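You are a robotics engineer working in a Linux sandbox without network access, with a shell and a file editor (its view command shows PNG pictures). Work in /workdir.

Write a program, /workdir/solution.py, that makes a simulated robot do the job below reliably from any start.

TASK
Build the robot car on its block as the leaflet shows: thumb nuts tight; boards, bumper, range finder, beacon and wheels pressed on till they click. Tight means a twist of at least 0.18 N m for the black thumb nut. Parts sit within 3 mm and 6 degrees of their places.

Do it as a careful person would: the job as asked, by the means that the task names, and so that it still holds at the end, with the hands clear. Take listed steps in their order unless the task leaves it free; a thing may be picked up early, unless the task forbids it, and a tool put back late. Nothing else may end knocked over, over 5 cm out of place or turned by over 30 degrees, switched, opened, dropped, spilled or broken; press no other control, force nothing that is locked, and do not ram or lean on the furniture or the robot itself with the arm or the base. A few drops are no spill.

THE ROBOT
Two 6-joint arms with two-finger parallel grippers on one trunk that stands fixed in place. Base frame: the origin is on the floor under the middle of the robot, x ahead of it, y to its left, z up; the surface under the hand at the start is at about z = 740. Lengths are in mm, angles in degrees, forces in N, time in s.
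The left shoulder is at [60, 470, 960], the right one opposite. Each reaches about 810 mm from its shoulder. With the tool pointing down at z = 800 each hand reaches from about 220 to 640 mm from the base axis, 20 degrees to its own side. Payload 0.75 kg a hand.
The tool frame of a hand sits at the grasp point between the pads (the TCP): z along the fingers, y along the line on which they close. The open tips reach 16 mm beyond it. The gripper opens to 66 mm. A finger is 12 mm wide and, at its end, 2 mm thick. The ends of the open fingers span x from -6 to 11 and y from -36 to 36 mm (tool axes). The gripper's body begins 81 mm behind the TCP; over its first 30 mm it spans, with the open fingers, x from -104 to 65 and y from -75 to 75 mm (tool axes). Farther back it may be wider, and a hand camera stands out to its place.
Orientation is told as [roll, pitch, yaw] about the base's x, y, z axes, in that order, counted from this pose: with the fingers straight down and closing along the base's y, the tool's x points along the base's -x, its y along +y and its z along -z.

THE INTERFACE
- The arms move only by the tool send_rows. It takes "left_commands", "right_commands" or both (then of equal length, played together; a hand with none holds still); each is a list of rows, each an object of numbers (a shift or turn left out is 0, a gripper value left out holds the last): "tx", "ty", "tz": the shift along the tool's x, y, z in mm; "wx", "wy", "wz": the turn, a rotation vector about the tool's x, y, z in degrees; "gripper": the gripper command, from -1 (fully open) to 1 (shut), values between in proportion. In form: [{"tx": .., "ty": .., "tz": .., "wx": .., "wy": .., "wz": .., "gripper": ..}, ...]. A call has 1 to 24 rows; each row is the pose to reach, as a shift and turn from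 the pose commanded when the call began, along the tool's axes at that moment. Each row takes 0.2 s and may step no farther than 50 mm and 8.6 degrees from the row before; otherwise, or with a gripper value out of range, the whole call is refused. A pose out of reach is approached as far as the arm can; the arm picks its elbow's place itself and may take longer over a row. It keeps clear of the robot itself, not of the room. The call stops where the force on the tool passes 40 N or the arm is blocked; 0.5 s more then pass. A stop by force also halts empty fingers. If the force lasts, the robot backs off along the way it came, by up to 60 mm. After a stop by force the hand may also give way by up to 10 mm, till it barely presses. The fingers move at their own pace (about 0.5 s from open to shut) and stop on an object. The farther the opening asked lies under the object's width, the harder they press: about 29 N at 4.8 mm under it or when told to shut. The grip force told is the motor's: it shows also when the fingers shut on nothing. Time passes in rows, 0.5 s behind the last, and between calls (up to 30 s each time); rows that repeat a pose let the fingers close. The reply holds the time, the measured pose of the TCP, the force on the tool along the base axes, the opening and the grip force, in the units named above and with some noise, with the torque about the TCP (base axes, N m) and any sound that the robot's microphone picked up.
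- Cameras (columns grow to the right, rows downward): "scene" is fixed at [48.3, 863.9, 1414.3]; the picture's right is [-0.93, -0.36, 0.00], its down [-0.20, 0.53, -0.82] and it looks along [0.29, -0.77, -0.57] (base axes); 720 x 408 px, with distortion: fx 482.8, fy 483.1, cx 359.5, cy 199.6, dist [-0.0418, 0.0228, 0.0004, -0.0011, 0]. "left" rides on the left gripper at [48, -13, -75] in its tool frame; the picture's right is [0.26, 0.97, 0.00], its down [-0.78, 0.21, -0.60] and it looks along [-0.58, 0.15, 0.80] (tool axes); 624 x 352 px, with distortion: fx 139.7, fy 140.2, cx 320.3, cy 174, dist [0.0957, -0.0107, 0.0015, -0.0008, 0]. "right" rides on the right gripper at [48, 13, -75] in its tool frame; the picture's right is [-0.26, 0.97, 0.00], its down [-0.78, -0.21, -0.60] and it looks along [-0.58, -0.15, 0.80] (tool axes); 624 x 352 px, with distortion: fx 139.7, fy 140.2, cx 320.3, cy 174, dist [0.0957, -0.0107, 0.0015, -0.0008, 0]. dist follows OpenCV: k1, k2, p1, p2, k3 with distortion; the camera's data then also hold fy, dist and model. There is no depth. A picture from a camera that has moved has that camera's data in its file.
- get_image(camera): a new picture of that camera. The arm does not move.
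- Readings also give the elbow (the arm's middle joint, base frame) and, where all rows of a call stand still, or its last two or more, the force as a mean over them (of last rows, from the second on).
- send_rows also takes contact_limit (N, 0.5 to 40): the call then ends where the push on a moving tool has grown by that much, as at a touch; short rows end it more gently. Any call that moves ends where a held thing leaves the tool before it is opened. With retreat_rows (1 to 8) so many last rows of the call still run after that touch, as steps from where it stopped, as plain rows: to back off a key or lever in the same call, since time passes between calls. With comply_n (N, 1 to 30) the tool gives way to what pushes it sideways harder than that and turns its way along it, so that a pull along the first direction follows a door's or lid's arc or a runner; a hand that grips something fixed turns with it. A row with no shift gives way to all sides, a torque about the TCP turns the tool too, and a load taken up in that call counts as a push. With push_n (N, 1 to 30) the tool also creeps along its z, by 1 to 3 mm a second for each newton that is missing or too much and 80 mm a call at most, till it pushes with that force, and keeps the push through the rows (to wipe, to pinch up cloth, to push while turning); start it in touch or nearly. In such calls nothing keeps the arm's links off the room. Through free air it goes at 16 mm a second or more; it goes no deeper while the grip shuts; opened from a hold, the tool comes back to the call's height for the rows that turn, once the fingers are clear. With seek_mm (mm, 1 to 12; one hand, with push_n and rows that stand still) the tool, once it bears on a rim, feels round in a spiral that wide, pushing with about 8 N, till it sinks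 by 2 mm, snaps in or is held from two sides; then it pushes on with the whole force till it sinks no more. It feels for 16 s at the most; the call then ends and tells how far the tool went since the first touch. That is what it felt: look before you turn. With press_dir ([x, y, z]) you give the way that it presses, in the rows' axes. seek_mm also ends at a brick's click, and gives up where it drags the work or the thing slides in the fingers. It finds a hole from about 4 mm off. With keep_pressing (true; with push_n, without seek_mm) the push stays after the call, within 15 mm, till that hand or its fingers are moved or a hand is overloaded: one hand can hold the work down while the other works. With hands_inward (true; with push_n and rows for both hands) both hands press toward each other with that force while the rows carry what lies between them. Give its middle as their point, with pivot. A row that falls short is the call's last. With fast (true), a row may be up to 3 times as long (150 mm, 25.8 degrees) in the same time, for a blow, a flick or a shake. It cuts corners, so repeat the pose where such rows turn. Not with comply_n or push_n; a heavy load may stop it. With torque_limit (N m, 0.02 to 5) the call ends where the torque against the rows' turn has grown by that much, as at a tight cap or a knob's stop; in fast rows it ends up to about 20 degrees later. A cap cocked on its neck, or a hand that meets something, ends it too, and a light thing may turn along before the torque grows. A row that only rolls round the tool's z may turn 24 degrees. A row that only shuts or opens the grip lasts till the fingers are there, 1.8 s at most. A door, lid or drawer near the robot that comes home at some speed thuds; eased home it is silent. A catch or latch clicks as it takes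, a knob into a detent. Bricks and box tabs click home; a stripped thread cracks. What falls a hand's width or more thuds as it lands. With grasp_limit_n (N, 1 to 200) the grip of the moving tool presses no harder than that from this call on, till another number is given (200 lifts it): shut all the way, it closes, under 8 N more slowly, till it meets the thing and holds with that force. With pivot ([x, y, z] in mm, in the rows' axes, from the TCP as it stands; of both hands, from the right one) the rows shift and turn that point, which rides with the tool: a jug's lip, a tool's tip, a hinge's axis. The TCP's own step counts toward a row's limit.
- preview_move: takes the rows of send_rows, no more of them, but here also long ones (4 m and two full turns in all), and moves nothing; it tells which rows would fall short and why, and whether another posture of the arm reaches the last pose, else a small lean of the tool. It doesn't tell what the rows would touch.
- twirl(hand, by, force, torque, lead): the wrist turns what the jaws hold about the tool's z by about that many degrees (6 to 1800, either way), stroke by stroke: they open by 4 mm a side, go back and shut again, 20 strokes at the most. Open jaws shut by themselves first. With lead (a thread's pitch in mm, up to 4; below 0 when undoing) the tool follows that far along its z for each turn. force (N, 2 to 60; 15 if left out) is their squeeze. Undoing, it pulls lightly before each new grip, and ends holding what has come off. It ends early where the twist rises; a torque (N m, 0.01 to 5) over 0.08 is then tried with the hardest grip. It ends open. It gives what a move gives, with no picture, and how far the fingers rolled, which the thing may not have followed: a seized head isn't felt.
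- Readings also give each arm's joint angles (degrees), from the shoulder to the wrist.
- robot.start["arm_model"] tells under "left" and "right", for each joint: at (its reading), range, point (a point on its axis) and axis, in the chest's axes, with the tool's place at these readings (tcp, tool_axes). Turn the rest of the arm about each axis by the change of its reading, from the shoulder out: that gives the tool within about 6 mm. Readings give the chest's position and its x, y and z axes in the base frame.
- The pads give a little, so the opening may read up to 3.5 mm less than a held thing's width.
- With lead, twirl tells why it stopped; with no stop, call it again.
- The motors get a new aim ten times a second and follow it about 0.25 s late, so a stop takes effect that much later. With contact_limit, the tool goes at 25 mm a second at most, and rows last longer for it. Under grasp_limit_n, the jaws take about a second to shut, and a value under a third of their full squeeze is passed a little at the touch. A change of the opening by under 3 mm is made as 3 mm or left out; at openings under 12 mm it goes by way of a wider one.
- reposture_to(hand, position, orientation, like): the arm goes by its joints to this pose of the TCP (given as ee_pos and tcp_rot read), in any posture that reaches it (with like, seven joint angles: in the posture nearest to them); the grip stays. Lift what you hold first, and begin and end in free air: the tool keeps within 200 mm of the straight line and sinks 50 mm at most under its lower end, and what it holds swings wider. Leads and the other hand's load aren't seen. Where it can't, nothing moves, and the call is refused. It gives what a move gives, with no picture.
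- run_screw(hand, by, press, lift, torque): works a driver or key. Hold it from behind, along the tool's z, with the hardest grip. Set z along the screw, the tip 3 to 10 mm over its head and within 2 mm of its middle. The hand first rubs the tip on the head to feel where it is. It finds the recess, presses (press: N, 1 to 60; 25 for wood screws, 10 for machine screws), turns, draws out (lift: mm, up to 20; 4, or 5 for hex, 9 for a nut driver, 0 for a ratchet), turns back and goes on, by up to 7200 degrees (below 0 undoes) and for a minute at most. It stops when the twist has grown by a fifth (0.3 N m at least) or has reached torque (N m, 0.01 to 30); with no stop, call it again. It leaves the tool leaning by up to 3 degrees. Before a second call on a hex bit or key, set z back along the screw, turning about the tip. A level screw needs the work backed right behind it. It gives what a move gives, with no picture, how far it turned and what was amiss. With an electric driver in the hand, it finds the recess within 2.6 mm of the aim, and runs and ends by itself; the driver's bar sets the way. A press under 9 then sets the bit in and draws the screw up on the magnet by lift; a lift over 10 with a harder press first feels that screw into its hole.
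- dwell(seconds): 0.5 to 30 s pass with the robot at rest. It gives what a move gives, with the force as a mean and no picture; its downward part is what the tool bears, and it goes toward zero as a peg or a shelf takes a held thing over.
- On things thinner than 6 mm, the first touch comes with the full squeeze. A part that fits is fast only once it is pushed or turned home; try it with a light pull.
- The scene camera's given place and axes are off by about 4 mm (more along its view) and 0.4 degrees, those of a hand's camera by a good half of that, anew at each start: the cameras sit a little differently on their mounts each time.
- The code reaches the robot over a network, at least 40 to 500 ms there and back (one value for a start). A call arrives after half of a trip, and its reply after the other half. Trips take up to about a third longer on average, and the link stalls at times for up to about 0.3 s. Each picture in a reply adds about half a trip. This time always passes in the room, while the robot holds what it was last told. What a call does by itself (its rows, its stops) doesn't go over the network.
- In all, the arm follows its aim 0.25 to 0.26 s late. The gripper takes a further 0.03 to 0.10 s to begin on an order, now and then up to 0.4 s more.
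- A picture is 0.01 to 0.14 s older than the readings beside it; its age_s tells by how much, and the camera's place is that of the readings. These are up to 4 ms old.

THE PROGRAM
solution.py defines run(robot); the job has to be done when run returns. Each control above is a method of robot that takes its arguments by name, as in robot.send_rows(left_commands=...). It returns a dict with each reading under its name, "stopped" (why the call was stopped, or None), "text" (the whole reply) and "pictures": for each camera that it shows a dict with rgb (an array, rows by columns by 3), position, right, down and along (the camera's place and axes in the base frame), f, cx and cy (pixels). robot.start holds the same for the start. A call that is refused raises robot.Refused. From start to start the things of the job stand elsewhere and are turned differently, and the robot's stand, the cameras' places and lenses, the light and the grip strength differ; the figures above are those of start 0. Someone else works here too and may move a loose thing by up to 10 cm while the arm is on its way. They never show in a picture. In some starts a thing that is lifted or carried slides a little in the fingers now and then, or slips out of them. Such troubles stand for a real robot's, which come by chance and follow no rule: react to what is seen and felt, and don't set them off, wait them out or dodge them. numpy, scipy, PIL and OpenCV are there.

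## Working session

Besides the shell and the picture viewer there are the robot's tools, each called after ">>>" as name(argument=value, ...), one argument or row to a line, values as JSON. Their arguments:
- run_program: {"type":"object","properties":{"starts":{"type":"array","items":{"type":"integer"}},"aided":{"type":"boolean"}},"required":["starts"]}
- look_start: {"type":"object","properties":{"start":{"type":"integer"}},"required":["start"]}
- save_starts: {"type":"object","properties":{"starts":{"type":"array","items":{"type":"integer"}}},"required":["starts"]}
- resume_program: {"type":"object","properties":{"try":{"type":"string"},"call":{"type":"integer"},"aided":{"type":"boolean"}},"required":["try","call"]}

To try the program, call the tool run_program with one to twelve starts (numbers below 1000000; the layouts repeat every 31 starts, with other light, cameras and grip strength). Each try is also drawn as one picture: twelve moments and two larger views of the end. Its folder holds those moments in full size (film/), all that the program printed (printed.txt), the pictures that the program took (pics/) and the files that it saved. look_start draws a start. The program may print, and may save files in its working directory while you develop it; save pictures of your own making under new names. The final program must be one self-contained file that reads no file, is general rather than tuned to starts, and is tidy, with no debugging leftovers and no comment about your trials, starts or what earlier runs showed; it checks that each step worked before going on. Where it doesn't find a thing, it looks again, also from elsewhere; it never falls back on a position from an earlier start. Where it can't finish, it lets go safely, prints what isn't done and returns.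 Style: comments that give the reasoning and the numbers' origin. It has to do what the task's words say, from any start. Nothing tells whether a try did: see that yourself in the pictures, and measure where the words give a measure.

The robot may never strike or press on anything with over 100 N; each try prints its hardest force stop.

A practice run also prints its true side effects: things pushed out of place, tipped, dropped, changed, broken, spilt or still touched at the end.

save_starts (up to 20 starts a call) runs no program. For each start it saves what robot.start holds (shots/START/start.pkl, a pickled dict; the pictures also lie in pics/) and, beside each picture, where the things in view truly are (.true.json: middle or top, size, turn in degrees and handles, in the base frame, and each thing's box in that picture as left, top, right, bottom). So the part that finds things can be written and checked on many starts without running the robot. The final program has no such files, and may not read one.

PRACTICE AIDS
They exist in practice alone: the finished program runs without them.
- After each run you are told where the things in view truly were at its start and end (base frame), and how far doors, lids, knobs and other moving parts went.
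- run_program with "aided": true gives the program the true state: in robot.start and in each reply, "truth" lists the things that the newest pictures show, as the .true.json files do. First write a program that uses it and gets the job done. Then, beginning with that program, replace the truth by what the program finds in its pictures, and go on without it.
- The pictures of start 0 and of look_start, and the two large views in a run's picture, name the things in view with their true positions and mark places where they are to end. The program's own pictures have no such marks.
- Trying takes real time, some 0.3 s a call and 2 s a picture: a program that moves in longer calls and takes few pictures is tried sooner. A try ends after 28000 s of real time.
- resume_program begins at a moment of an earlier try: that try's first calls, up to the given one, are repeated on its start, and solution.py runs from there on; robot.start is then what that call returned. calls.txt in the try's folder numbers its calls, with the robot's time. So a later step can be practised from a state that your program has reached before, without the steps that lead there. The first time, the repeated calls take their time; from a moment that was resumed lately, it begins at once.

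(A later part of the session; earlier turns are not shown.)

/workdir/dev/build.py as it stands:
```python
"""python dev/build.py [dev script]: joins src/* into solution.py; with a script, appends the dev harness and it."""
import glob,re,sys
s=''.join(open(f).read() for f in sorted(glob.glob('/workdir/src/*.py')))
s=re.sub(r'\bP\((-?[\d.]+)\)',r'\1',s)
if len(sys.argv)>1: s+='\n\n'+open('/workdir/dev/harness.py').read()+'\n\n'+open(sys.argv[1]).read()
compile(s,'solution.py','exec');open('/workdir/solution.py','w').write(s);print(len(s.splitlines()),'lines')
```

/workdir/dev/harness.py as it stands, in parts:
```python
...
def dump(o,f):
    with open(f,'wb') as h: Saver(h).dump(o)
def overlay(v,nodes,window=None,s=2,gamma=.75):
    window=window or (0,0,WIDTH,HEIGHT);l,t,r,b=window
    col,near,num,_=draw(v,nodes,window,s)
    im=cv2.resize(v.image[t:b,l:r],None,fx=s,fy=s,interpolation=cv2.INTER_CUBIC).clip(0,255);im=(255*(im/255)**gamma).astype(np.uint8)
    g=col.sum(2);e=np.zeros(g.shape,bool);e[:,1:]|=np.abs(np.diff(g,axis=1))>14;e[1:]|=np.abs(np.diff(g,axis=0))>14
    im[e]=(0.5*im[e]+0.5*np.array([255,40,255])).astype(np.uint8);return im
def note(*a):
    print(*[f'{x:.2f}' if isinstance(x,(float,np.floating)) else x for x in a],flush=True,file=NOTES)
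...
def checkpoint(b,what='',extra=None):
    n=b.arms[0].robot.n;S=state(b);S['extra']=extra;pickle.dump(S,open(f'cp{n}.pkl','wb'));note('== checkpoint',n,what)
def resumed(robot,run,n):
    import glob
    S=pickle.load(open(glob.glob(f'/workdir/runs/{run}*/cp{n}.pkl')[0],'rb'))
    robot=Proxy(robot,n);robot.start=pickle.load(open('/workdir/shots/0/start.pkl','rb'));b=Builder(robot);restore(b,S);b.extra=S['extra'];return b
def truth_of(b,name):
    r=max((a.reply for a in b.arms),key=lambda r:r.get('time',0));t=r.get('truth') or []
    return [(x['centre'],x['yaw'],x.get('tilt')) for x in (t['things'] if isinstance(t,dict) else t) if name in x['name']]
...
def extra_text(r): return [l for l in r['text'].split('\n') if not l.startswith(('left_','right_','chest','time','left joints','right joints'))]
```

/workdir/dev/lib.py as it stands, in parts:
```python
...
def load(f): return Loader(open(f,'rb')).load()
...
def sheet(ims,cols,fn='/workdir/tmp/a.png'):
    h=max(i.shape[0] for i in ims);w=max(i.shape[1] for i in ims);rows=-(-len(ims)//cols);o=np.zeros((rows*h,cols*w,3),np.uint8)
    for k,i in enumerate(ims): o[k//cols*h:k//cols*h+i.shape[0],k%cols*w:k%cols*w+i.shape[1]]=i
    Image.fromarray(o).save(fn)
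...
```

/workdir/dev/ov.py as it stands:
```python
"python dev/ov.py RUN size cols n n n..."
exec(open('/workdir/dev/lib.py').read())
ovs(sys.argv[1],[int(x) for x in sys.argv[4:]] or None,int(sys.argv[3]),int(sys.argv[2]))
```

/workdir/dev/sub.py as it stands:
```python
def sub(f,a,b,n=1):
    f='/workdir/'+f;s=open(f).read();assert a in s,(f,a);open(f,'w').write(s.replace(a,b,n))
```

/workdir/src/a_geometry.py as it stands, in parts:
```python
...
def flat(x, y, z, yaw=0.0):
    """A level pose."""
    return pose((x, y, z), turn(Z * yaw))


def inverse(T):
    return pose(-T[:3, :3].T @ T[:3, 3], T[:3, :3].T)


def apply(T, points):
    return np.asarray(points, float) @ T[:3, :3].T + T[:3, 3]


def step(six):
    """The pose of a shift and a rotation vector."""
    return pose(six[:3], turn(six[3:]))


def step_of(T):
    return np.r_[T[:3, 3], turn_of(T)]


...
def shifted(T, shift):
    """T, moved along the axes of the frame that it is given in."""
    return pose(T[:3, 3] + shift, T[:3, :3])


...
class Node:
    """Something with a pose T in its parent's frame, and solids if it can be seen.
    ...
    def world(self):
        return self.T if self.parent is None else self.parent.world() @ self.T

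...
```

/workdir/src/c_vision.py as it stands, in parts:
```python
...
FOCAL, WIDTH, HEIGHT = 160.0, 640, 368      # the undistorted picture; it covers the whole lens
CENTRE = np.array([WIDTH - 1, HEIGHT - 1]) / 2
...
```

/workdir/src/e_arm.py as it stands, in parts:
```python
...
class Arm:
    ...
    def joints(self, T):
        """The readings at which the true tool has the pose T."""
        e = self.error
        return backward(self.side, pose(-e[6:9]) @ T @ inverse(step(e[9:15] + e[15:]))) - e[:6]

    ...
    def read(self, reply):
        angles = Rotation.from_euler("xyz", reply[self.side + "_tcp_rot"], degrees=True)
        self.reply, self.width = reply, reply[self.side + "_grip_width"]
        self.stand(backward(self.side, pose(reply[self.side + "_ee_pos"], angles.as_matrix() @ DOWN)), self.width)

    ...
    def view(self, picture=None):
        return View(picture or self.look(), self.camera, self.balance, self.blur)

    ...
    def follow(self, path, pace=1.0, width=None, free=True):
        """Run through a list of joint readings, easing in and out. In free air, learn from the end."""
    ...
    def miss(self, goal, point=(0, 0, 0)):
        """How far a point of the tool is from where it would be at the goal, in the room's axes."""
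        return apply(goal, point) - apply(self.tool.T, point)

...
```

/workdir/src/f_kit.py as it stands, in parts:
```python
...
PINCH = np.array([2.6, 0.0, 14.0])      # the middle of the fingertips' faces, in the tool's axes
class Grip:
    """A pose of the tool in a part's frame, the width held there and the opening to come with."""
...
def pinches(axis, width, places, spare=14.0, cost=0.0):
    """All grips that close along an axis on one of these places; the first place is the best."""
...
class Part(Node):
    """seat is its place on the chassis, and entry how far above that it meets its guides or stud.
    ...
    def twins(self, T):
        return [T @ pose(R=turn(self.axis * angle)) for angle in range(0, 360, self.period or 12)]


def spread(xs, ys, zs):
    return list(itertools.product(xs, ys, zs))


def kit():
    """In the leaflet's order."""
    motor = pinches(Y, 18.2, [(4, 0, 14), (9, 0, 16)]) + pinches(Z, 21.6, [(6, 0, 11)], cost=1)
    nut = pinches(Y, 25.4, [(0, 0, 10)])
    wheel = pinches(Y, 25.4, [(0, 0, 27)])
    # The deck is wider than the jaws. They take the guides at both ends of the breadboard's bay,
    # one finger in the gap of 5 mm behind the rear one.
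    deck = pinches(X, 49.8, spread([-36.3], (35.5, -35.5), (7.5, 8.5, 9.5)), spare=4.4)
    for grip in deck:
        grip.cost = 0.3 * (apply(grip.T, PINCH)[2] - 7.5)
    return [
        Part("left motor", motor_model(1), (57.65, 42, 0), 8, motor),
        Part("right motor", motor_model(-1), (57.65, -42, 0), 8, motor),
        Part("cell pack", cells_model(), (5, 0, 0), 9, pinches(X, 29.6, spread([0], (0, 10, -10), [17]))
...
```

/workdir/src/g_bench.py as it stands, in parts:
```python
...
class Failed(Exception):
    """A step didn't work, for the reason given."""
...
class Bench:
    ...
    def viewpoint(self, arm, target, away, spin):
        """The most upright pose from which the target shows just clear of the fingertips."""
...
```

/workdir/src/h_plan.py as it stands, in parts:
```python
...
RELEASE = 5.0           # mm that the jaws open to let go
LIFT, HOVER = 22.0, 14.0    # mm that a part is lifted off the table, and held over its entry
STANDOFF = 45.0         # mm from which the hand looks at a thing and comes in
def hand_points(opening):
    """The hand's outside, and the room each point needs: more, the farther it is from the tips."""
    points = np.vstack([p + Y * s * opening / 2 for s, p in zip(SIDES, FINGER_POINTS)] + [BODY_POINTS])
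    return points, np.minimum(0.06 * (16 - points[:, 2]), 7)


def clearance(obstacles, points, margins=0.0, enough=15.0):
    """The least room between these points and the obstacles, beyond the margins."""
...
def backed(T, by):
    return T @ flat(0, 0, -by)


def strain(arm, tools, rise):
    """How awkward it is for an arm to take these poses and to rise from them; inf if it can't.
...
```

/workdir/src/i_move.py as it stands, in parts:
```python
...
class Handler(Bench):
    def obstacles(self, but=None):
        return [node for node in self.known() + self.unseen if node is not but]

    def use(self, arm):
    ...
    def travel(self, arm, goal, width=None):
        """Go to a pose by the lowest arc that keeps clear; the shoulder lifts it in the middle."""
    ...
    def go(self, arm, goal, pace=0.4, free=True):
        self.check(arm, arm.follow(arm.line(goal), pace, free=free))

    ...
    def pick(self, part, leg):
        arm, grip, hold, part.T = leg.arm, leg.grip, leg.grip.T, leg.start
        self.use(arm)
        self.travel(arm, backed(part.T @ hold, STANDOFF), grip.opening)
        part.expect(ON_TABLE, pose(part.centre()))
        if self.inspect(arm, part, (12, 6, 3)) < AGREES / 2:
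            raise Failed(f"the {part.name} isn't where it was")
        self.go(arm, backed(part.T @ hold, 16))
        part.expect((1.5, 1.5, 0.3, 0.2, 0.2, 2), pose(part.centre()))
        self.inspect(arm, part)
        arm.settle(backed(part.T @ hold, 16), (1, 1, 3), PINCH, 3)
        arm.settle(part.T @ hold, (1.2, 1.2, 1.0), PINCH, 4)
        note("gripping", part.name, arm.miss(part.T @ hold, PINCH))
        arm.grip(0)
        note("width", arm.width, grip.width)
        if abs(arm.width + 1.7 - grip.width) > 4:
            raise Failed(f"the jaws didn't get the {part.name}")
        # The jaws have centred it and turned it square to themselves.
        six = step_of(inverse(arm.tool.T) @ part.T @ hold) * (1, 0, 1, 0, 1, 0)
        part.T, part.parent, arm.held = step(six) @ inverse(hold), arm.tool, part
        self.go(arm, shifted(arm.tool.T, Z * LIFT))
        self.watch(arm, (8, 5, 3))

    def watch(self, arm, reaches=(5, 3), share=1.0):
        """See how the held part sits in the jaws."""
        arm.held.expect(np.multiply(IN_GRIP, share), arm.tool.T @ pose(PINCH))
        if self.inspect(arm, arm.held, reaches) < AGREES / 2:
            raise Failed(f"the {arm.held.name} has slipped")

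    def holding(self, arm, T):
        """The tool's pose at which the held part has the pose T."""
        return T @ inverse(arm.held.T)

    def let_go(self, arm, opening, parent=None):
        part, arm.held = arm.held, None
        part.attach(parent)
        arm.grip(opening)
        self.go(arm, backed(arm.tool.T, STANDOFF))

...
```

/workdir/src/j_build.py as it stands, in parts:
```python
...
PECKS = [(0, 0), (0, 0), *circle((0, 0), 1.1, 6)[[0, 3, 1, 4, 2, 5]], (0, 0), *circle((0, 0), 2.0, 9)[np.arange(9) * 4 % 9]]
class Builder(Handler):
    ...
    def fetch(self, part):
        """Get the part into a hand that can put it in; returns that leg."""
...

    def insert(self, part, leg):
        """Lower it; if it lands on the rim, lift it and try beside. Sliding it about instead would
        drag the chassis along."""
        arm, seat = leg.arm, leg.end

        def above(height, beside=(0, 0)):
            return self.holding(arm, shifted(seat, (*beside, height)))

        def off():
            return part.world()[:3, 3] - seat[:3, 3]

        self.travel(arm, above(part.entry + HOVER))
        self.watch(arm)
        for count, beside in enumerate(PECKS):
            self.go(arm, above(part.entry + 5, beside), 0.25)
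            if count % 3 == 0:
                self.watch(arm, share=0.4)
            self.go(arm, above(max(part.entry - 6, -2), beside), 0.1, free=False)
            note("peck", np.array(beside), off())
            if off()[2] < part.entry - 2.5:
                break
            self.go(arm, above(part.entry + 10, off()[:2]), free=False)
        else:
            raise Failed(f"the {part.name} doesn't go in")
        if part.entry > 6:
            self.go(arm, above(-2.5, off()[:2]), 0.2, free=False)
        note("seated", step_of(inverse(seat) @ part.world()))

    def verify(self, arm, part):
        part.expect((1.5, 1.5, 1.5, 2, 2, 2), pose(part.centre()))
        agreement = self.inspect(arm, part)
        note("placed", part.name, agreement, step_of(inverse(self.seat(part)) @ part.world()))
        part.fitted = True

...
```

View /workdir/tmp/a.png

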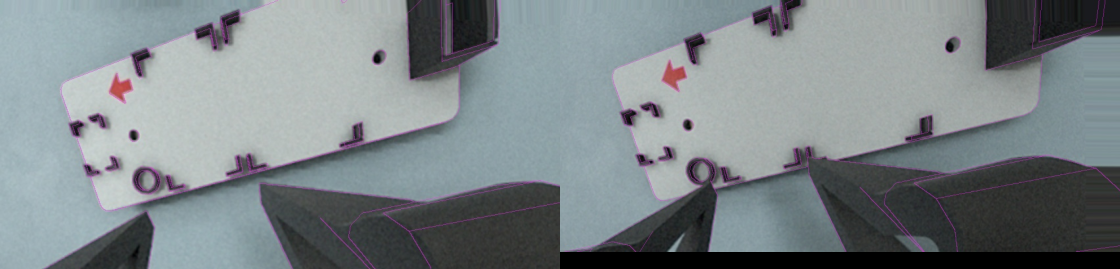

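View /workdir/runs/027_start0/film.png

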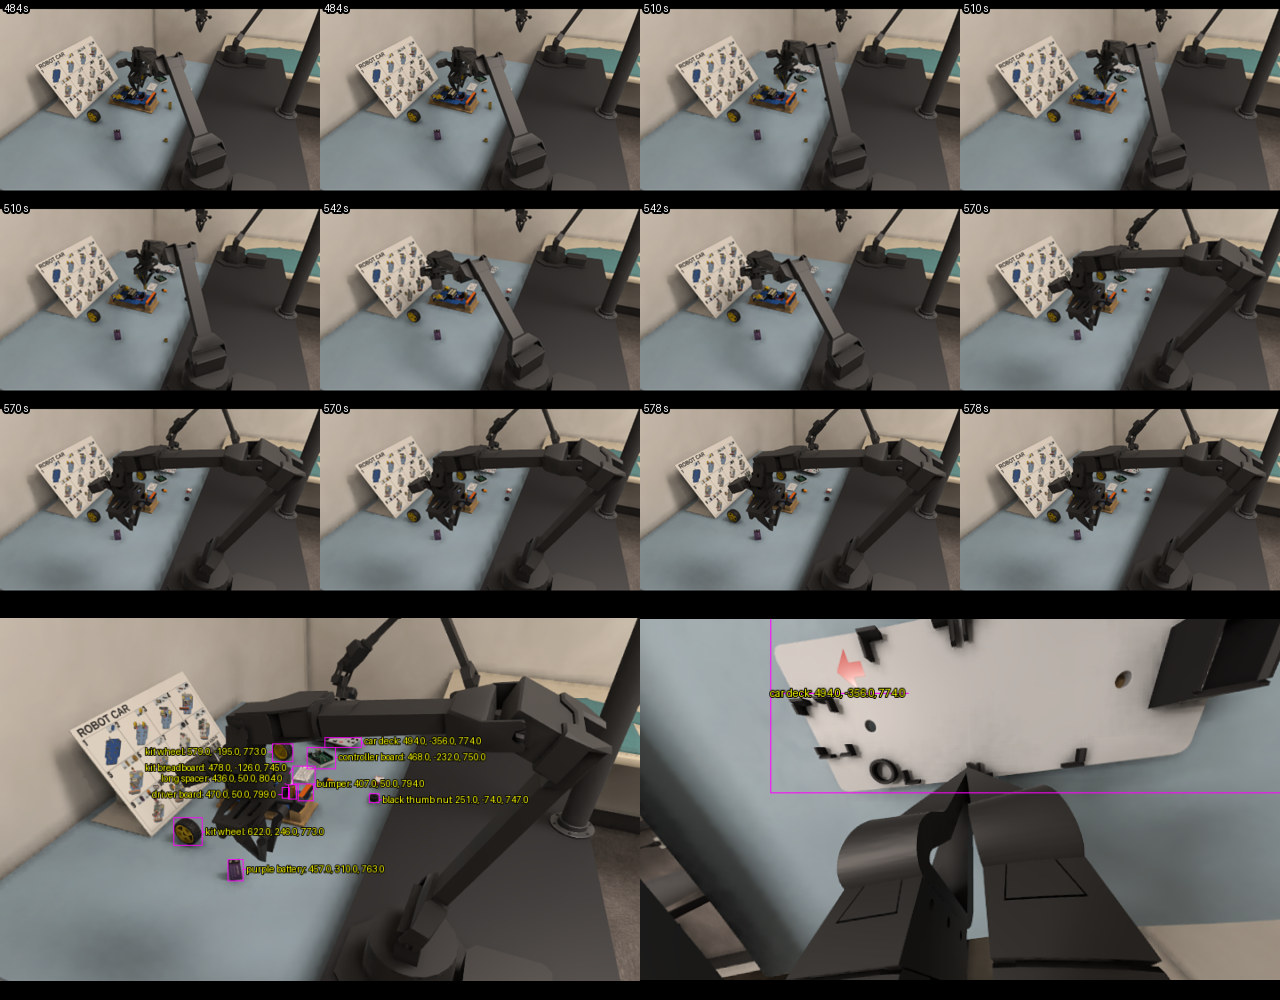

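```bash
cd /workdir && python - <<'E'
exec(open('dev/sub.py').read())
s=open('src/f_kit.py').read()
a=s.index("    # The deck is wider than the jaws.");b=s.index("    return [\n        Part(\"left motor\"")
s=s[:a]+'''    # The deck is wider than the jaws. They take the range finder's guides, which lie nearly in line
    # with its weight, and as low down as the lean allows: the guides are only 5 mm high.
    deck = pinches(X, 22.1, spread([-102.55], (13.2, -13.2), (7.1, 7.7, 8.3, 8.9)), spare=8)
    for grip in deck:
        grip.cost = apply(grip.T, PINCH)[2] - 7.1
'''+s[b:]
open('src/f_kit.py','w').write(s)
sub('src/i_move.py','''        arm.grip(0)
''','''        if part.name == "deck":
            self.go(arm, shifted(part.T @ hold, -Z * 3), 0.2, free=False)
            note("touch", arm.miss(part.T @ hold, PINCH))
        arm.grip(0)
''')
E
cat > tmp/x5.py <<'E'
def run(robot):
    b=resumed(robot,'027',257)
    part=b.part('deck');leg=b.fetch(part);arm=leg.arm;checkpoint(b,'deck held',(leg.arm.side,leg.end))
    note(step_of(inverse(leg.start)@part.world()))
    for k in range(2):
        robot.dwell(seconds=10);arm.robot.n+=1;b.watch(arm);note(step_of(inverse(leg.start)@part.world()))
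    b.travel(arm,b.holding(arm,shifted(leg.end,Z*40)));b.watch(arm);note(step_of(inverse(leg.end)@part.world()))
    b.watch(arm);note(step_of(inverse(leg.end)@part.world()))
    checkpoint(b,'deck above',(leg.arm.side,leg.end))
E
python dev/build.py tmp/x5.py
```

```text
1765 lines
```

>>> resume_program(
  try="027_start0",
  call=257,
)

```text
start 0: the program ran to its end; ended at 613 s after 21 calls; force stops 0; side effects: kc deck is still touched; picture: runs/028_start0/film.png
truly, at the start (base frame, mm): drive motor middle [639.0, 153.0, 751.0], turned 177.0 degrees; drive motor middle [642.0, -96.0, 751.0], turned 15.0 degrees; motor clamp middle [462.0, 391.0, 749.0], turned 33.0 degrees; cell pack middle [495.0, 210.0, 755.0], turned -124.0 degrees; short spacer middle [257.0, 252.0, 746.0], turned 70.0 degrees; long spacer middle [313.0, 29.0, 760.0], turned 120.0 degrees; car deck middle [513.0, -357.0, 771.0], turned -94.0 degrees; purple battery middle [457.0, 310.0, 763.0], turned -150.0 degrees; kit wheel middle [622.0, 246.0, 773.0], turned 86.0 degrees; kit wheel middle [579.0, -195.0, 773.0], turned 79.0 degrees; driver board middle [492.0, 471.0, 755.0], turned -84.0 degrees; bumper middle [604.0, 332.0, 750.0], turned 68.0 degrees; black thumb nut middle [251.0, -74.0, 747.0], turned -42.0 degrees; black thumb nut middle [498.0, -39.0, 747.0], turned 72.0 degrees; kit breadboard middle [478.0, -126.0, 745.0], turned -87.0 degrees; controller board middle [468.0, -232.0, 750.0], turned -30.0 degrees
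truly, at the end (base frame, mm): drive motor middle [568.0, 95.0, 795.0], turned 152.0 degrees; drive motor middle [569.0, 5.0, 795.0], turned 28.0 degrees; motor clamp middle [586.0, 50.0, 810.0], turned -89.0 degrees; cell pack middle [516.0, 50.0, 799.0], turned 90.0 degrees; short spacer middle [587.0, 50.0, 817.0], turned -171.0 degrees; long spacer middle [436.0, 50.0, 804.0], turned 129.0 degrees; car deck middle [511.0, 49.0, 873.0], turned -90.0 degrees; purple battery middle [457.0, 310.0, 763.0], turned -150.0 degrees; kit wheel middle [622.0, 246.0, 773.0], turned 86.0 degrees; kit wheel middle [579.0, -195.0, 773.0], turned 79.0 degrees; driver board middle [470.0, 50.0, 799.0], turned -90.0 degrees; bumper middle [407.0, 50.0, 794.0], turned -91.0 degrees; black thumb nut middle [251.0, -74.0, 747.0], turned -42.0 degrees; black thumb nut middle [498.0, -39.0, 747.0], turned 72.0 degrees; kit breadboard middle [478.0, -126.0, 745.0], turned -87.0 degrees; controller board middle [468.0, -232.0, 750.0], turned -30.0 degrees
```

```bash
cd /workdir && cat runs/028_start0/notes.txt && python dev/ov.py 028 420 3
```

```text
leg deck right 9.10 True lean [12, 12] [-102.55  -13.2     8.3 ]
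  #260 see 0.76/524 block 0.00 tool [0.2 -0.1 -0.7 -0.1 -0.0 -0.0] part [0.6 0.7 -0.2 0.1 0.2 0.2]
  #262 see 0.70/475 block 0.00 tool [0.1 -0.0 -0.0 0.0 -0.0 -0.0] part [-0.0 -0.2 -0.0 0.0 -0.0 -0.1]
gripping deck [-0.12 -0.53 -0.56]
touch [-1.24 -0.8   1.34]
width 21.60 22.10
  #271 see 0.63/419 block 0.00 tool [0.0 0.0 0.0 0.0 0.0 0.0] part [0.2 -0.1 -0.1 0.3 -0.2 -0.1]
== checkpoint 271 deck held
[ 1.75 -1.77 19.1  -0.06  0.25 -0.28]
  #273 see 0.64/413 block 0.00 tool [0.0 0.0 0.0 0.0 0.0 0.0] part [-0.0 -0.1 -0.1 0.2 -0.1 -0.0]
[ 4.57 -1.08 22.63  0.27 -0.25 -0.24]
  #275 see 0.64/414 block 0.00 tool [0.0 0.0 0.0 0.0 0.0 0.0] part [-0.0 0.0 0.0 -0.0 -0.1 0.0]
[ 5.22 -1.1  24.39  0.3  -0.63 -0.26]
  #277 see 0.65/407 block 0.00 tool [0.0 0.0 0.0 0.0 0.0 0.0] part [0.0 -0.1 -0.3 -0.0 0.1 -0.0]
[-0.52 -0.72 37.44 -0.57  0.19 -0.08]
  #278 see 0.65/406 block 0.00 tool [0.0 0.0 0.0 0.0 0.0 0.0] part [-0.0 0.0 0.0 0.1 -0.1 0.0]
[-0.53 -0.68 37.58 -0.46  0.12 -0.07]
== checkpoint 278 deck above
```

View /workdir/tmp/a.png

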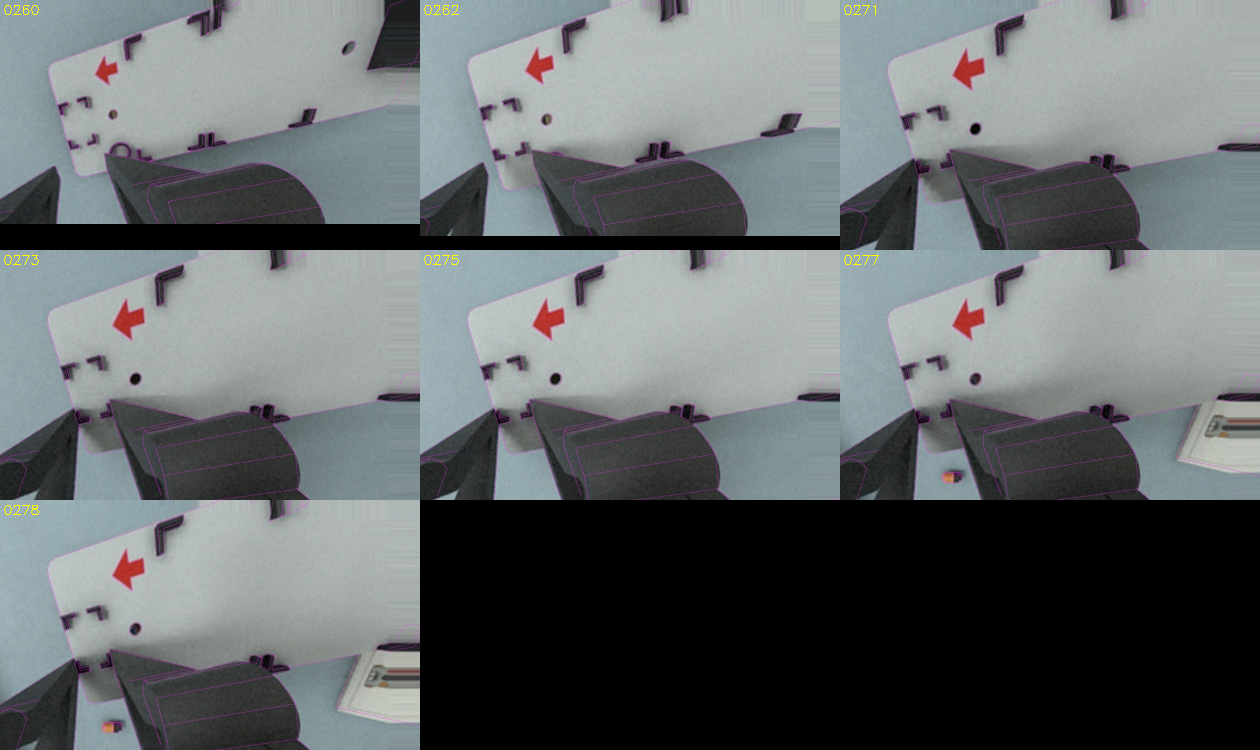

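```bash
cd /workdir && python - <<'E'
exec(open('dev/sub.py').read())
sub('src/f_kit.py','''    deck = pinches(X, 22.1, spread([-102.55], (13.2, -13.2), (7.1, 7.7, 8.3, 8.9)), spare=8)
''','''    # The camera has to be on the outer side, or the deck would hide the car from it.
    deck = [grip for grip in pinches(X, 22.1, spread([-102.55], (13.2, -13.2), (7.1, 7.7, 8.3, 8.9)), spare=8)
            if grip.T[1, 0] * apply(grip.T, PINCH)[1] > 0]
''')
s=open('src/j_build.py').read()
a=s.index("    def insert(self");b=s.index("    def verify(")
s=s[:a]+'''    def peck(self, arm, seat, entry):
        """Lower the held part; if it lands on the rim, lift it and try beside. Sliding it about
        instead would drag the chassis along. Returns where the part is off the seat's place."""
        def above(height, beside=(0, 0)):
            return self.holding(arm, shifted(seat, (*beside, height)))

        def off():
            point = apply(inverse(seat), self.mouth(arm.held))
            return apply(arm.held.world(), point) - apply(seat, point)

        self.travel(arm, above(entry + HOVER))
        self.watch(arm)
        for count, beside in enumerate(PECKS):
            self.go(arm, above(entry + 5, beside), 0.25)
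            if count % 3 == 0:
                self.watch(arm, share=0.4)
            self.go(arm, above(max(entry - 6, -2), beside), 0.1, free=False)
            note("peck", np.array(beside), off())
            if off()[2] < entry - 2.5:
                return off()
            self.go(arm, above(entry + 10, off()[:2]), free=False)
        raise Failed(f"the {arm.held.name} doesn't go in")

    def mouth(self, part):
        return apply(self.seat(part), (-75, 0, 0) if part.name == "deck" else (0, 0, 0))

    def insert(self, part, leg):
        arm, seat = leg.arm, leg.end
        off = self.hinge(arm, seat) if part.name == "deck" else self.peck(arm, seat, part.entry)
        if part.entry > 6:
            self.go(arm, self.holding(arm, shifted(seat, (*off[:2], -2.5))), 0.2, free=False)
        note("seated", step_of(inverse(seat) @ part.world()))

    def hinge(self, arm, seat):
        """Thread the deck on the front stud with its rear end up, then swing that down on the other."""
        deck, front = arm.held, seat @ flat(-75, 0, 0)

        def swung(rear_up, beside=0.0):
            return front @ step((0, 0, 0, 0, -np.degrees(rear_up / 150), np.degrees(beside / 150))) @ flat(75, 0, 0)

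        off = self.peck(arm, swung(10), deck.entry)
        off[2] = deck.entry - 7
        for beside in (0, 0, 1.2, -1.2, 0, 2.4, -2.4, 3.6, -3.6):
            self.go(arm, self.holding(arm, shifted(swung(11, beside), off)), 0.2, free=False)
            self.go(arm, self.holding(arm, shifted(swung(1, beside), off)), 0.1, free=False)
            self.watch(arm)
            rear = apply(inverse(seat) @ deck.world(), (75, 0, 0))
            note("swing", beside, rear, apply(inverse(seat) @ deck.world(), (-75, 0, 0)))
            if rear[2] < deck.entry - 2.5:
                return off
        raise Failed("the deck doesn't go on the rear stud")

'''+s[b:]
open('src/j_build.py','w').write(s)
E
cat > tmp/x5.py <<'E'
def run(robot):
    b=resumed(robot,'027',257)
    part=b.part('deck');was=part.T.copy();leg=b.fetch(part);arm=leg.arm
    b.insert(part,leg);b.let_go(leg.arm,leg.grip.width+RELEASE,b.chassis);b.verify(leg.arm,part);checkpoint(b,part.name)
    for k,(sp,d) in enumerate(((-90,150),(20,150))):
        b.travel(arm,b.viewpoint(arm,was[:3,3],d,sp));v=arm.view();g=Node('g',was,part.solids[:1])
        cv2.imwrite(f'ov900{k}.jpg',overlay(v,[g],None,1)[...,::-1]);pickle.dump((v.image,v.camera.world(),was),open(f'stand{k}.pkl','wb'))
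E
python dev/build.py tmp/x5.py
```

```text
1789 lines
```

>>> resume_program(
  try="027_start0",
  call=257,
)

```text
start 0: the program ran to its end; ended at 611 s after 27 calls; force stops 0; side effects: none; picture: runs/029_start0/film.png
truly, at the start (base frame, mm): drive motor middle [639.0, 153.0, 751.0], turned 177.0 degrees; drive motor middle [642.0, -96.0, 751.0], turned 15.0 degrees; motor clamp middle [462.0, 391.0, 749.0], turned 33.0 degrees; cell pack middle [495.0, 210.0, 755.0], turned -124.0 degrees; short spacer middle [257.0, 252.0, 746.0], turned 70.0 degrees; long spacer middle [313.0, 29.0, 760.0], turned 120.0 degrees; car deck middle [513.0, -357.0, 771.0], turned -94.0 degrees; purple battery middle [457.0, 310.0, 763.0], turned -150.0 degrees; kit wheel middle [622.0, 246.0, 773.0], turned 86.0 degrees; kit wheel middle [579.0, -195.0, 773.0], turned 79.0 degrees; driver board middle [492.0, 471.0, 755.0], turned -84.0 degrees; bumper middle [604.0, 332.0, 750.0], turned 68.0 degrees; black thumb nut middle [251.0, -74.0, 747.0], turned -42.0 degrees; black thumb nut middle [498.0, -39.0, 747.0], turned 72.0 degrees; kit breadboard middle [478.0, -126.0, 745.0], turned -87.0 degrees; controller board middle [468.0, -232.0, 750.0], turned -30.0 degrees
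truly, at the end (base frame, mm): drive motor middle [569.0, 96.0, 795.0], turned 124.0 degrees; drive motor middle [570.0, 5.0, 795.0], turned 60.0 degrees; motor clamp middle [587.0, 50.0, 809.0], turned -89.0 degrees; cell pack middle [517.0, 51.0, 799.0], turned 90.0 degrees; short spacer middle [588.0, 50.0, 817.0], turned -170.0 degrees; car deck middle [512.0, 50.0, 835.0], turned -90.0 degrees; purple battery middle [457.0, 310.0, 763.0], turned -150.0 degrees; kit wheel middle [622.0, 246.0, 773.0], turned 86.0 degrees; kit wheel middle [579.0, -195.0, 773.0], turned 79.0 degrees; driver board middle [471.0, 50.0, 799.0], turned -90.0 degrees; bumper middle [408.0, 50.0, 794.0], turned -91.0 degrees; black thumb nut middle [251.0, -74.0, 747.0], turned -42.0 degrees; black thumb nut middle [498.0, -39.0, 747.0], turned 72.0 degrees; kit breadboard middle [478.0, -126.0, 745.0], turned -87.0 degrees; controller board middle [468.0, -232.0, 750.0], turned -30.0 degrees; range finder middle [261.0, -158.0, 749.0], turned 88.0 degrees
```

```bash
cd /workdir && cat runs/029_start0/notes.txt && python dev/ov.py 029 400 3
```

```text
leg deck right 9.19 True lean [12, 12] [-102.55  -13.2     8.3 ]
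  #260 see 0.73/543 block 0.27 tool [-0.0 0.5 -0.9 0.2 0.1 -0.0] part [-0.3 -0.1 -0.3 0.1 0.2 0.2]
  #262 see 0.67/658 block 0.32 tool [0.0 0.1 -0.2 -0.0 0.0 0.0] part [0.2 0.1 -0.1 0.1 -0.0 -0.1]
gripping deck [-0.69 -0.37  0.31]
touch [-2.35 -1.07  0.76]
width 21.60 22.10
  #268 see 0.58/768 block 0.27 tool [0.0 0.1 0.0 0.0 0.0 -0.0] part [-0.1 0.0 0.5 0.1 -0.6 -0.2]
  #270 see 0.55/730 chass 0.29 tool [0.1 0.0 -0.4 0.1 0.0 0.0] part [0.0 0.1 -0.2 -0.0 -0.1 -0.1]
  #272 see 0.54/715 chass 0.27 tool [0.0 -0.0 -0.2 0.0 0.0 -0.0] part [0.0 -0.1 -0.1 -0.0 0.0 -0.0]
peck [0 0] [-0.1  -0.07  9.34]
  #276 see 0.52/710 chass 0.26 tool [-0.1 0.1 -0.2 0.0 0.0 -0.0] part [0.0 0.0 -0.1 -0.0 0.0 -0.0]
swing 0 [74.58 -0.15 10.98] [-75.42  -0.03  10.26]
seated [-0.84  0.04  0.25  0.2  -0.17  0.07]
  #280 see 0.66/526 chass 0.18 tool [0.1 0.2 0.1 -0.1 0.0 0.0] part [0.3 -0.3 -0.3 0.1 0.4 0.2]
placed deck 0.66 [-0.67 -0.21 -0.07  0.34  0.24  0.22]
== checkpoint 280 deck
```

View /workdir/tmp/a.png

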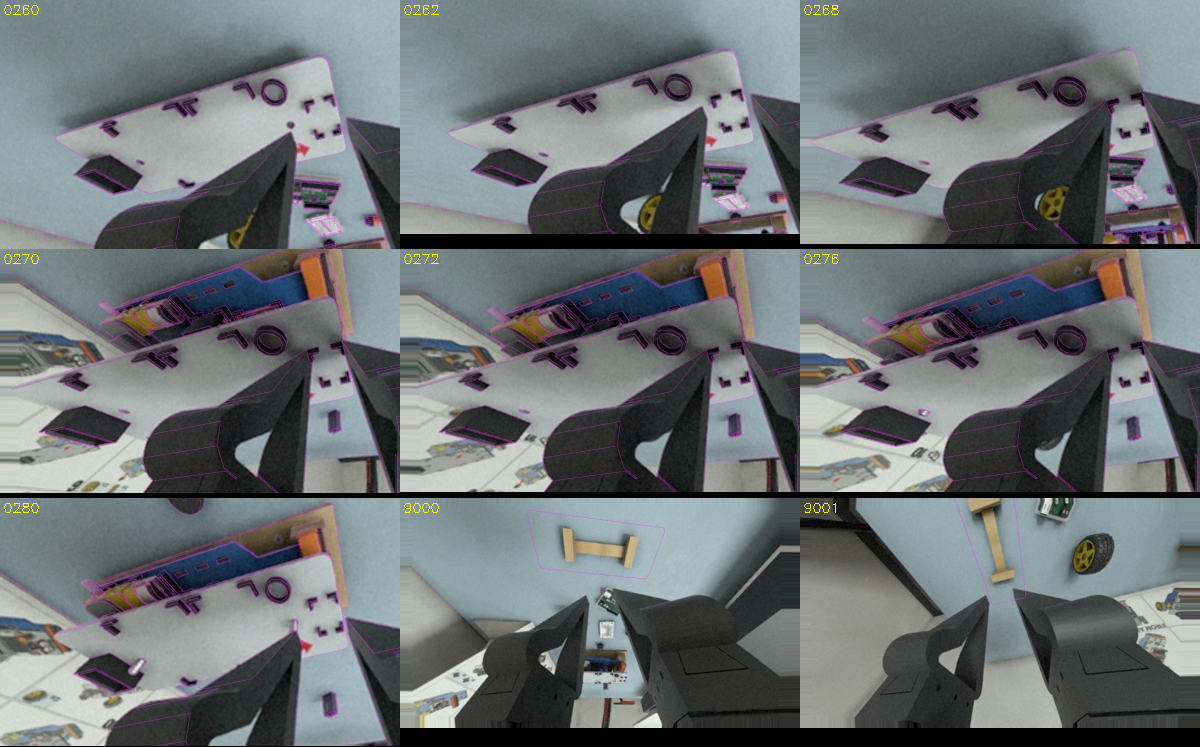

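```bash
cd /workdir
python - <<'E'
exec(open('dev/lib.py').read())
ims=[]
for k in (0,1):
    im,C,was=pickle.load(open(f'runs/029_start0/stand{k}.pkl','rb'))
    g=np.stack(np.meshgrid(np.arange(-100,100,.4),np.arange(50,-50,-.4)),-1);p=apply(inverse(C)@was,np.concatenate([g,0*g[...,:1]],-1))
    uv=CENTRE+FOCAL*p[...,:2]/p[...,2:];o=cv2.remap(im,np.float32(uv),None,cv2.INTER_CUBIC).clip(0,255).astype(np.uint8)
    o[::25,::5]=(255,0,0);o[::5,::25]=(255,0,0);o[125,:]=(0,0,255);o[:,250]=(0,0,255);ims.append(o)
sheet(ims,2)
E
cat > tmp/x6.py <<'E'
def run(robot):
    b=resumed(robot,'029',280)
    part=b.part('front nut')
    part.grips=[Grip(g.T@flat(PINCH[0],0,0),g.width,14,0) for g in part.grips if g.T[2,2]<-.999]
    leg=b.fetch(part);arm=leg.arm
    seat=min((T for T in part.twins(leg.end)),key=lambda T:abs(arm.joints(b.holding(arm,T))[5]+150))
    def off(): return step_of(inverse(seat)@part.world())
    b.travel(arm,b.holding(arm,shifted(seat,Z*27)));b.watch(arm)
    b.go(arm,b.holding(arm,shifted(seat,Z*17.5)),.25);b.watch(arm,share=.4);note(off(),arm.q)
    checkpoint(b,'nut above',(arm.side,seat))
    for z in (12,9,6,3):
        b.go(arm,b.holding(arm,shifted(seat,Z*z)),.1,free=False);note(z,off(),arm.reply[arm.side+'_contact_force'],extra_text(arm.reply))
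    b.watch(arm,share=.4);note(off(),truth_of(b,'nut'))
    q=arm.joints(b.holding(arm,shifted(seat,Z*3)))
    for k in range(6):
        st=arm.follow([q,q+(0,0,0,0,0,50)],.5,free=False);q=q+(0,0,0,0,0,50)
        note(k,st,off(),(arm.aim-arm.q),arm.reply[arm.side+'_wrist_torque'],[t for t in extra_text(arm.reply) if 'allow' not in t])
    b.watch(arm,share=.4);note(off(),truth_of(b,'nut'))
    checkpoint(b,'nut turned',(arm.side,seat))
E
python dev/build.py tmp/x6.py
```

```text
1801 lines
```

>>> resume_program(
  try="029_start0",
  call=280,
  aided=true,
)

```text
start 0: the program crashed; ended at 601 s after 0 calls; force stops 0; side effects: none; picture: runs/030_start0/film.png
truly, at the start (base frame, mm): drive motor middle [639.0, 153.0, 751.0], turned 177.0 degrees; drive motor middle [642.0, -96.0, 751.0], turned 15.0 degrees; motor clamp middle [462.0, 391.0, 749.0], turned 33.0 degrees; cell pack middle [495.0, 210.0, 755.0], turned -124.0 degrees; short spacer middle [257.0, 252.0, 746.0], turned 70.0 degrees; long spacer middle [313.0, 29.0, 760.0], turned 120.0 degrees; car deck middle [513.0, -357.0, 771.0], turned -94.0 degrees; purple battery middle [457.0, 310.0, 763.0], turned -150.0 degrees; kit wheel middle [622.0, 246.0, 773.0], turned 86.0 degrees; kit wheel middle [579.0, -195.0, 773.0], turned 79.0 degrees; driver board middle [492.0, 471.0, 755.0], turned -84.0 degrees; bumper middle [604.0, 332.0, 750.0], turned 68.0 degrees; black thumb nut middle [251.0, -74.0, 747.0], turned -42.0 degrees; black thumb nut middle [498.0, -39.0, 747.0], turned 72.0 degrees; kit breadboard middle [478.0, -126.0, 745.0], turned -87.0 degrees; controller board middle [468.0, -232.0, 750.0], turned -30.0 degrees
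truly, at the end (base frame, mm): drive motor middle [569.0, 96.0, 795.0], turned 124.0 degrees; drive motor middle [570.0, 5.0, 795.0], turned 60.0 degrees; motor clamp middle [587.0, 50.0, 809.0], turned -89.0 degrees; cell pack middle [517.0, 51.0, 799.0], turned 90.0 degrees; short spacer middle [588.0, 50.0, 817.0], turned -170.0 degrees; car deck middle [512.0, 50.0, 835.0], turned -90.0 degrees; purple battery middle [457.0, 310.0, 763.0], turned -150.0 degrees; kit wheel middle [622.0, 246.0, 773.0], turned 86.0 degrees; kit wheel middle [579.0, -195.0, 773.0], turned 79.0 degrees; driver board middle [471.0, 50.0, 799.0], turned -90.0 degrees; bumper middle [408.0, 50.0, 794.0], turned -91.0 degrees; black thumb nut middle [251.0, -74.0, 747.0], turned -42.0 degrees; black thumb nut middle [498.0, -39.0, 747.0], turned 72.0 degrees; kit breadboard middle [478.0, -126.0, 745.0], turned -87.0 degrees; controller board middle [468.0, -232.0, 750.0], turned -30.0 degrees; range finder middle [261.0, -158.0, 749.0], turned 88.0 degrees
Traceback (most recent call last):
  File "solution.py", line 1787, in run
    leg=b.fetch(part);arm=leg.arm
  File "solution.py", line 1623, in fetch
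    raise Failed(f"no grip on the {part.name} has room")
<run_path>.Failed: no grip on the front nut has room
```

View /workdir/tmp/a.png

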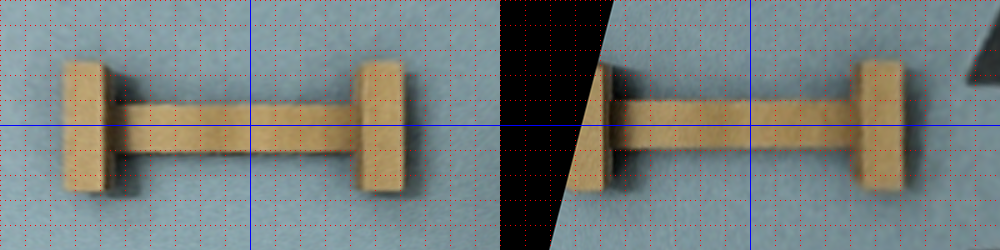

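```bash
cd /workdir && cat runs/030_start0/notes.txt
```

```text
(no output)
```

```bash
cd /workdir && cat >> dev/lib.py <<'E'
def offline(run,n):
    class R: pass
    os.chdir('/workdir/tmp');b=resumed(R(),run,n);os.chdir('/workdir');return b
def why(b,p,end=True,top=3):
    obs=b.obstacles(p);ghost=Node('ghost',np.eye(4),p.solids)
    for a in b.arms:
        rows=[]
        for T in p.twins(b.seat(p) if end else p.world())[::3 if p.period==0 else 1]:
            tools=T@np.array([g.T for g in p.grips]);c=strain(a,tools,p.entry+HOVER if end else LIFT);ghost.T=T
            for k in np.nonzero(np.isfinite(c))[0]:
                g=p.grips[k];pts,m=hand_points(min(g.opening,g.width+RELEASE) if end else g.opening)
                sw=np.vstack([apply(backed(tools[k],by),pts) for by in (0,20,STANDOFF)])
                r=[(clearance([o],sw,np.tile(m,3),4.),o.name) for o in obs]+[(clearance([ghost],sw,0,4.),'own')]
                rows.append((min(r),np.degrees(np.arccos(-tools[k][2,2].clip(-1,1))),tools[k][2,0]>0,apply(g.T,PINCH),c[k]))
        rows.sort(key=lambda r:-r[0][0]);print(' ',p.name,'end' if end else 'start',a.side,len(rows),' '.join(f'[{r[0][0]:.1f} {r[0][1]} lean{r[1]:.0f} up{int(r[2])} {r[3].round()} c{r[4]:.1f}]' for r in rows[:top]))
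E
python - <<'E'
exec(open('dev/lib.py').read())
b=offline('029',280)
for n in('front nut','rear nut'):
    p=b.part(n);print(p.T[:3,3]);G=p.grips
    why(b,p,False);why(b,p)
    p.grips=[Grip(g.T@flat(PINCH[0],0,0),g.width,14,0) for g in p.grips if g.T[2,2]<-.999]
    why(b,p,False);why(b,p)
for a in b.arms: print(a.error[:9])
E
```

```text
Traceback (most recent call last):
  File "<stdin>", line 2, in <module>
  File "<string>", line 32, in offline
  File "<string>", line 60, in resumed
  File "<string>", line 6, in __init__
AttributeError: 'R' object has no attribute 'start'
```

```bash
cd /workdir && sed -i 's/    class R: pass/    class R: start=Refused=None/' dev/lib.py && cat > tmp/o1.py <<'E'
exec(open('dev/lib.py').read())
b=offline('029',280)
for n in('front nut','rear nut'):
    p=b.part(n);print(p.T[:3,3]);G=p.grips
    why(b,p,False);why(b,p)
    p.grips=[Grip(g.T@flat(PINCH[0],0,0),g.width,14,0) for g in p.grips if g.T[2,2]<-.999]
    why(b,p,False);why(b,p)
for a in b.arms: print(a.error[:9])
E
python tmp/o1.py
```

```text
[484.24 -22.71 740.05]
  front nut start right 134 [4.0 battery lean30 up0 [ 0.  0. 10.] c1.5] [4.0 battery lean30 up1 [ 0.  0. 10.] c2.1] [4.0 battery lean48 up0 [ 0.  0. 10.] c2.2]
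  front nut start left 36 [-8.0 bumper lean24 up1 [ 0.  0. 10.] c2.5] [-8.0 bumper lean24 up1 [ 0.  0. 10.] c2.5] [-8.3 long spacer lean24 up0 [ 0.  0. 10.] c2.9]
  front nut end right 102 [2.6 own lean42 up1 [ 0.  0. 10.] c2.2] [2.6 own lean30 up1 [ 0.  0. 10.] c1.3] [2.6 own lean30 up1 [ 0.  0. 10.] c1.3]
  front nut end left 240 [2.6 own lean36 up1 [ 0.  0. 10.] c3.1] [2.6 own lean12 up0 [ 0.  0. 10.] c0.5] [2.6 own lean24 up1 [ 0.  0. 10.] c0.7]
  front nut start right 0 
  front nut start left 0 
  front nut end right 0 
  front nut end left 18 [2.6 own lean0 up0 [-3.  0. 10.] c1.1] [2.6 own lean0 up1 [ 3.  0. 10.] c0.9] [2.6 own lean0 up0 [ 3.  0. 10.] c1.1]
[237.47 -58.7  739.95]
  rear nut start right 324 [4.0 battery lean60 up0 [ 0.  0. 10.] c2.4] [4.0 battery lean54 up0 [ 0.  0. 10.] c2.0] [4.0 battery lean48 up0 [ 0.  0. 10.] c1.6]
  rear nut start left 200 [4.0 battery lean60 up0 [ 0.  0. 10.] c3.1] [4.0 battery lean54 up0 [ 0.  0. 10.] c2.4] [4.0 battery lean48 up0 [ 0.  0. 10.] c2.0]
  rear nut end right 18 [1.5 deck lean48 up0 [ 0.  0. 10.] c2.5] [1.5 deck lean48 up0 [ 0.  0. 10.] c2.5] [1.5 deck lean48 up1 [ 0.  0. 10.] c2.8]
  rear nut end left 54 [2.6 own lean36 up0 [ 0.  0. 10.] c2.3] [2.6 own lean48 up0 [ 0.  0. 10.] c1.8] [2.6 own lean42 up0 [ 0.  0. 10.] c1.8]
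  rear nut start right 18 [4.0 battery lean0 up0 [-3.  0. 10.] c0.3] [4.0 battery lean0 up1 [ 3.  0. 10.] c0.4] [4.0 battery lean0 up0 [-3.  0. 10.] c0.2]
  rear nut start left 18 [4.0 battery lean0 up0 [-3.  0. 10.] c1.3] [4.0 battery lean0 up1 [ 3.  0. 10.] c1.4] [4.0 battery lean0 up0 [-3.  0. 10.] c1.3]
  rear nut end right 0 
  rear nut end left 0 
[  1.46   0.25  -0.3   -4.65   1.16  -2.55 -10.59  18.21  -1.24]
[ 0.79  0.23 -0.48 -3.09  1.88 -0.67 -9.74 18.77  0.13]
```

```bash
cd /workdir && python - <<'E'
exec(open('dev/sub.py').read())
sub('tmp/x6.py',"    part=b.part('front nut')\n","    part=b.part('front nut');o=b.part('rear nut');part.T,o.T=o.T,part.T\n")
E
python dev/build.py tmp/x6.py
```

```text
1801 lines
```

>>> resume_program(
  try="029_start0",
  call=280,
  aided=true,
)

```text
start 0: the program ran to its end; ended at 705 s after 46 calls; force stops 0; side effects: kc nut0 is still touched; picture: runs/031_start0/film.png
truly, at the start (base frame, mm): drive motor middle [639.0, 153.0, 751.0], turned 177.0 degrees; drive motor middle [642.0, -96.0, 751.0], turned 15.0 degrees; motor clamp middle [462.0, 391.0, 749.0], turned 33.0 degrees; cell pack middle [495.0, 210.0, 755.0], turned -124.0 degrees; short spacer middle [257.0, 252.0, 746.0], turned 70.0 degrees; long spacer middle [313.0, 29.0, 760.0], turned 120.0 degrees; car deck middle [513.0, -357.0, 771.0], turned -94.0 degrees; purple battery middle [457.0, 310.0, 763.0], turned -150.0 degrees; kit wheel middle [622.0, 246.0, 773.0], turned 86.0 degrees; kit wheel middle [579.0, -195.0, 773.0], turned 79.0 degrees; driver board middle [492.0, 471.0, 755.0], turned -84.0 degrees; bumper middle [604.0, 332.0, 750.0], turned 68.0 degrees; black thumb nut middle [251.0, -74.0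, 747.0], turned -42.0 degrees; black thumb nut middle [498.0, -39.0, 747.0], turned 72.0 degrees; kit breadboard middle [478.0, -126.0, 745.0], turned -87.0 degrees; controller board middle [468.0, -232.0, 750.0], turned -30.0 degrees
truly, at the end (base frame, mm): drive motor middle [570.0, 95.0, 795.0], turned -139.0 degrees; drive motor middle [570.0, 4.0, 795.0], turned 48.0 degrees; motor clamp middle [587.0, 50.0, 809.0], turned -89.0 degrees; cell pack middle [517.0, 50.0, 799.0], turned 90.0 degrees; long spacer middle [437.0, 50.0, 804.0], turned 129.0 degrees; car deck middle [512.0, 50.0, 835.0], turned -90.0 degrees; purple battery middle [457.0, 310.0, 763.0], turned -150.0 degrees; kit wheel middle [622.0, 246.0, 773.0], turned 86.0 degrees; driver board middle [472.0, 49.0, 799.0], turned -90.0 degrees; bumper middle [409.0, 49.0, 794.0], turned -91.0 degrees; black thumb nut middle [438.0, 49.0, 840.0], turned -114.0 degrees; black thumb nut middle [498.0, -39.0, 747.0], turned 72.0 degrees; kit breadboard middle [478.0, -126.0, 745.0], turned -87.0 degrees; controller board middle [468.0, -232.0, 750.0], turned -30.0 degrees; range finder middle [261.0, -158.0, 749.0], turned 88.0 degrees; beacon middle [395.0, -111.0, 749.0], turned 169.0 degrees
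```

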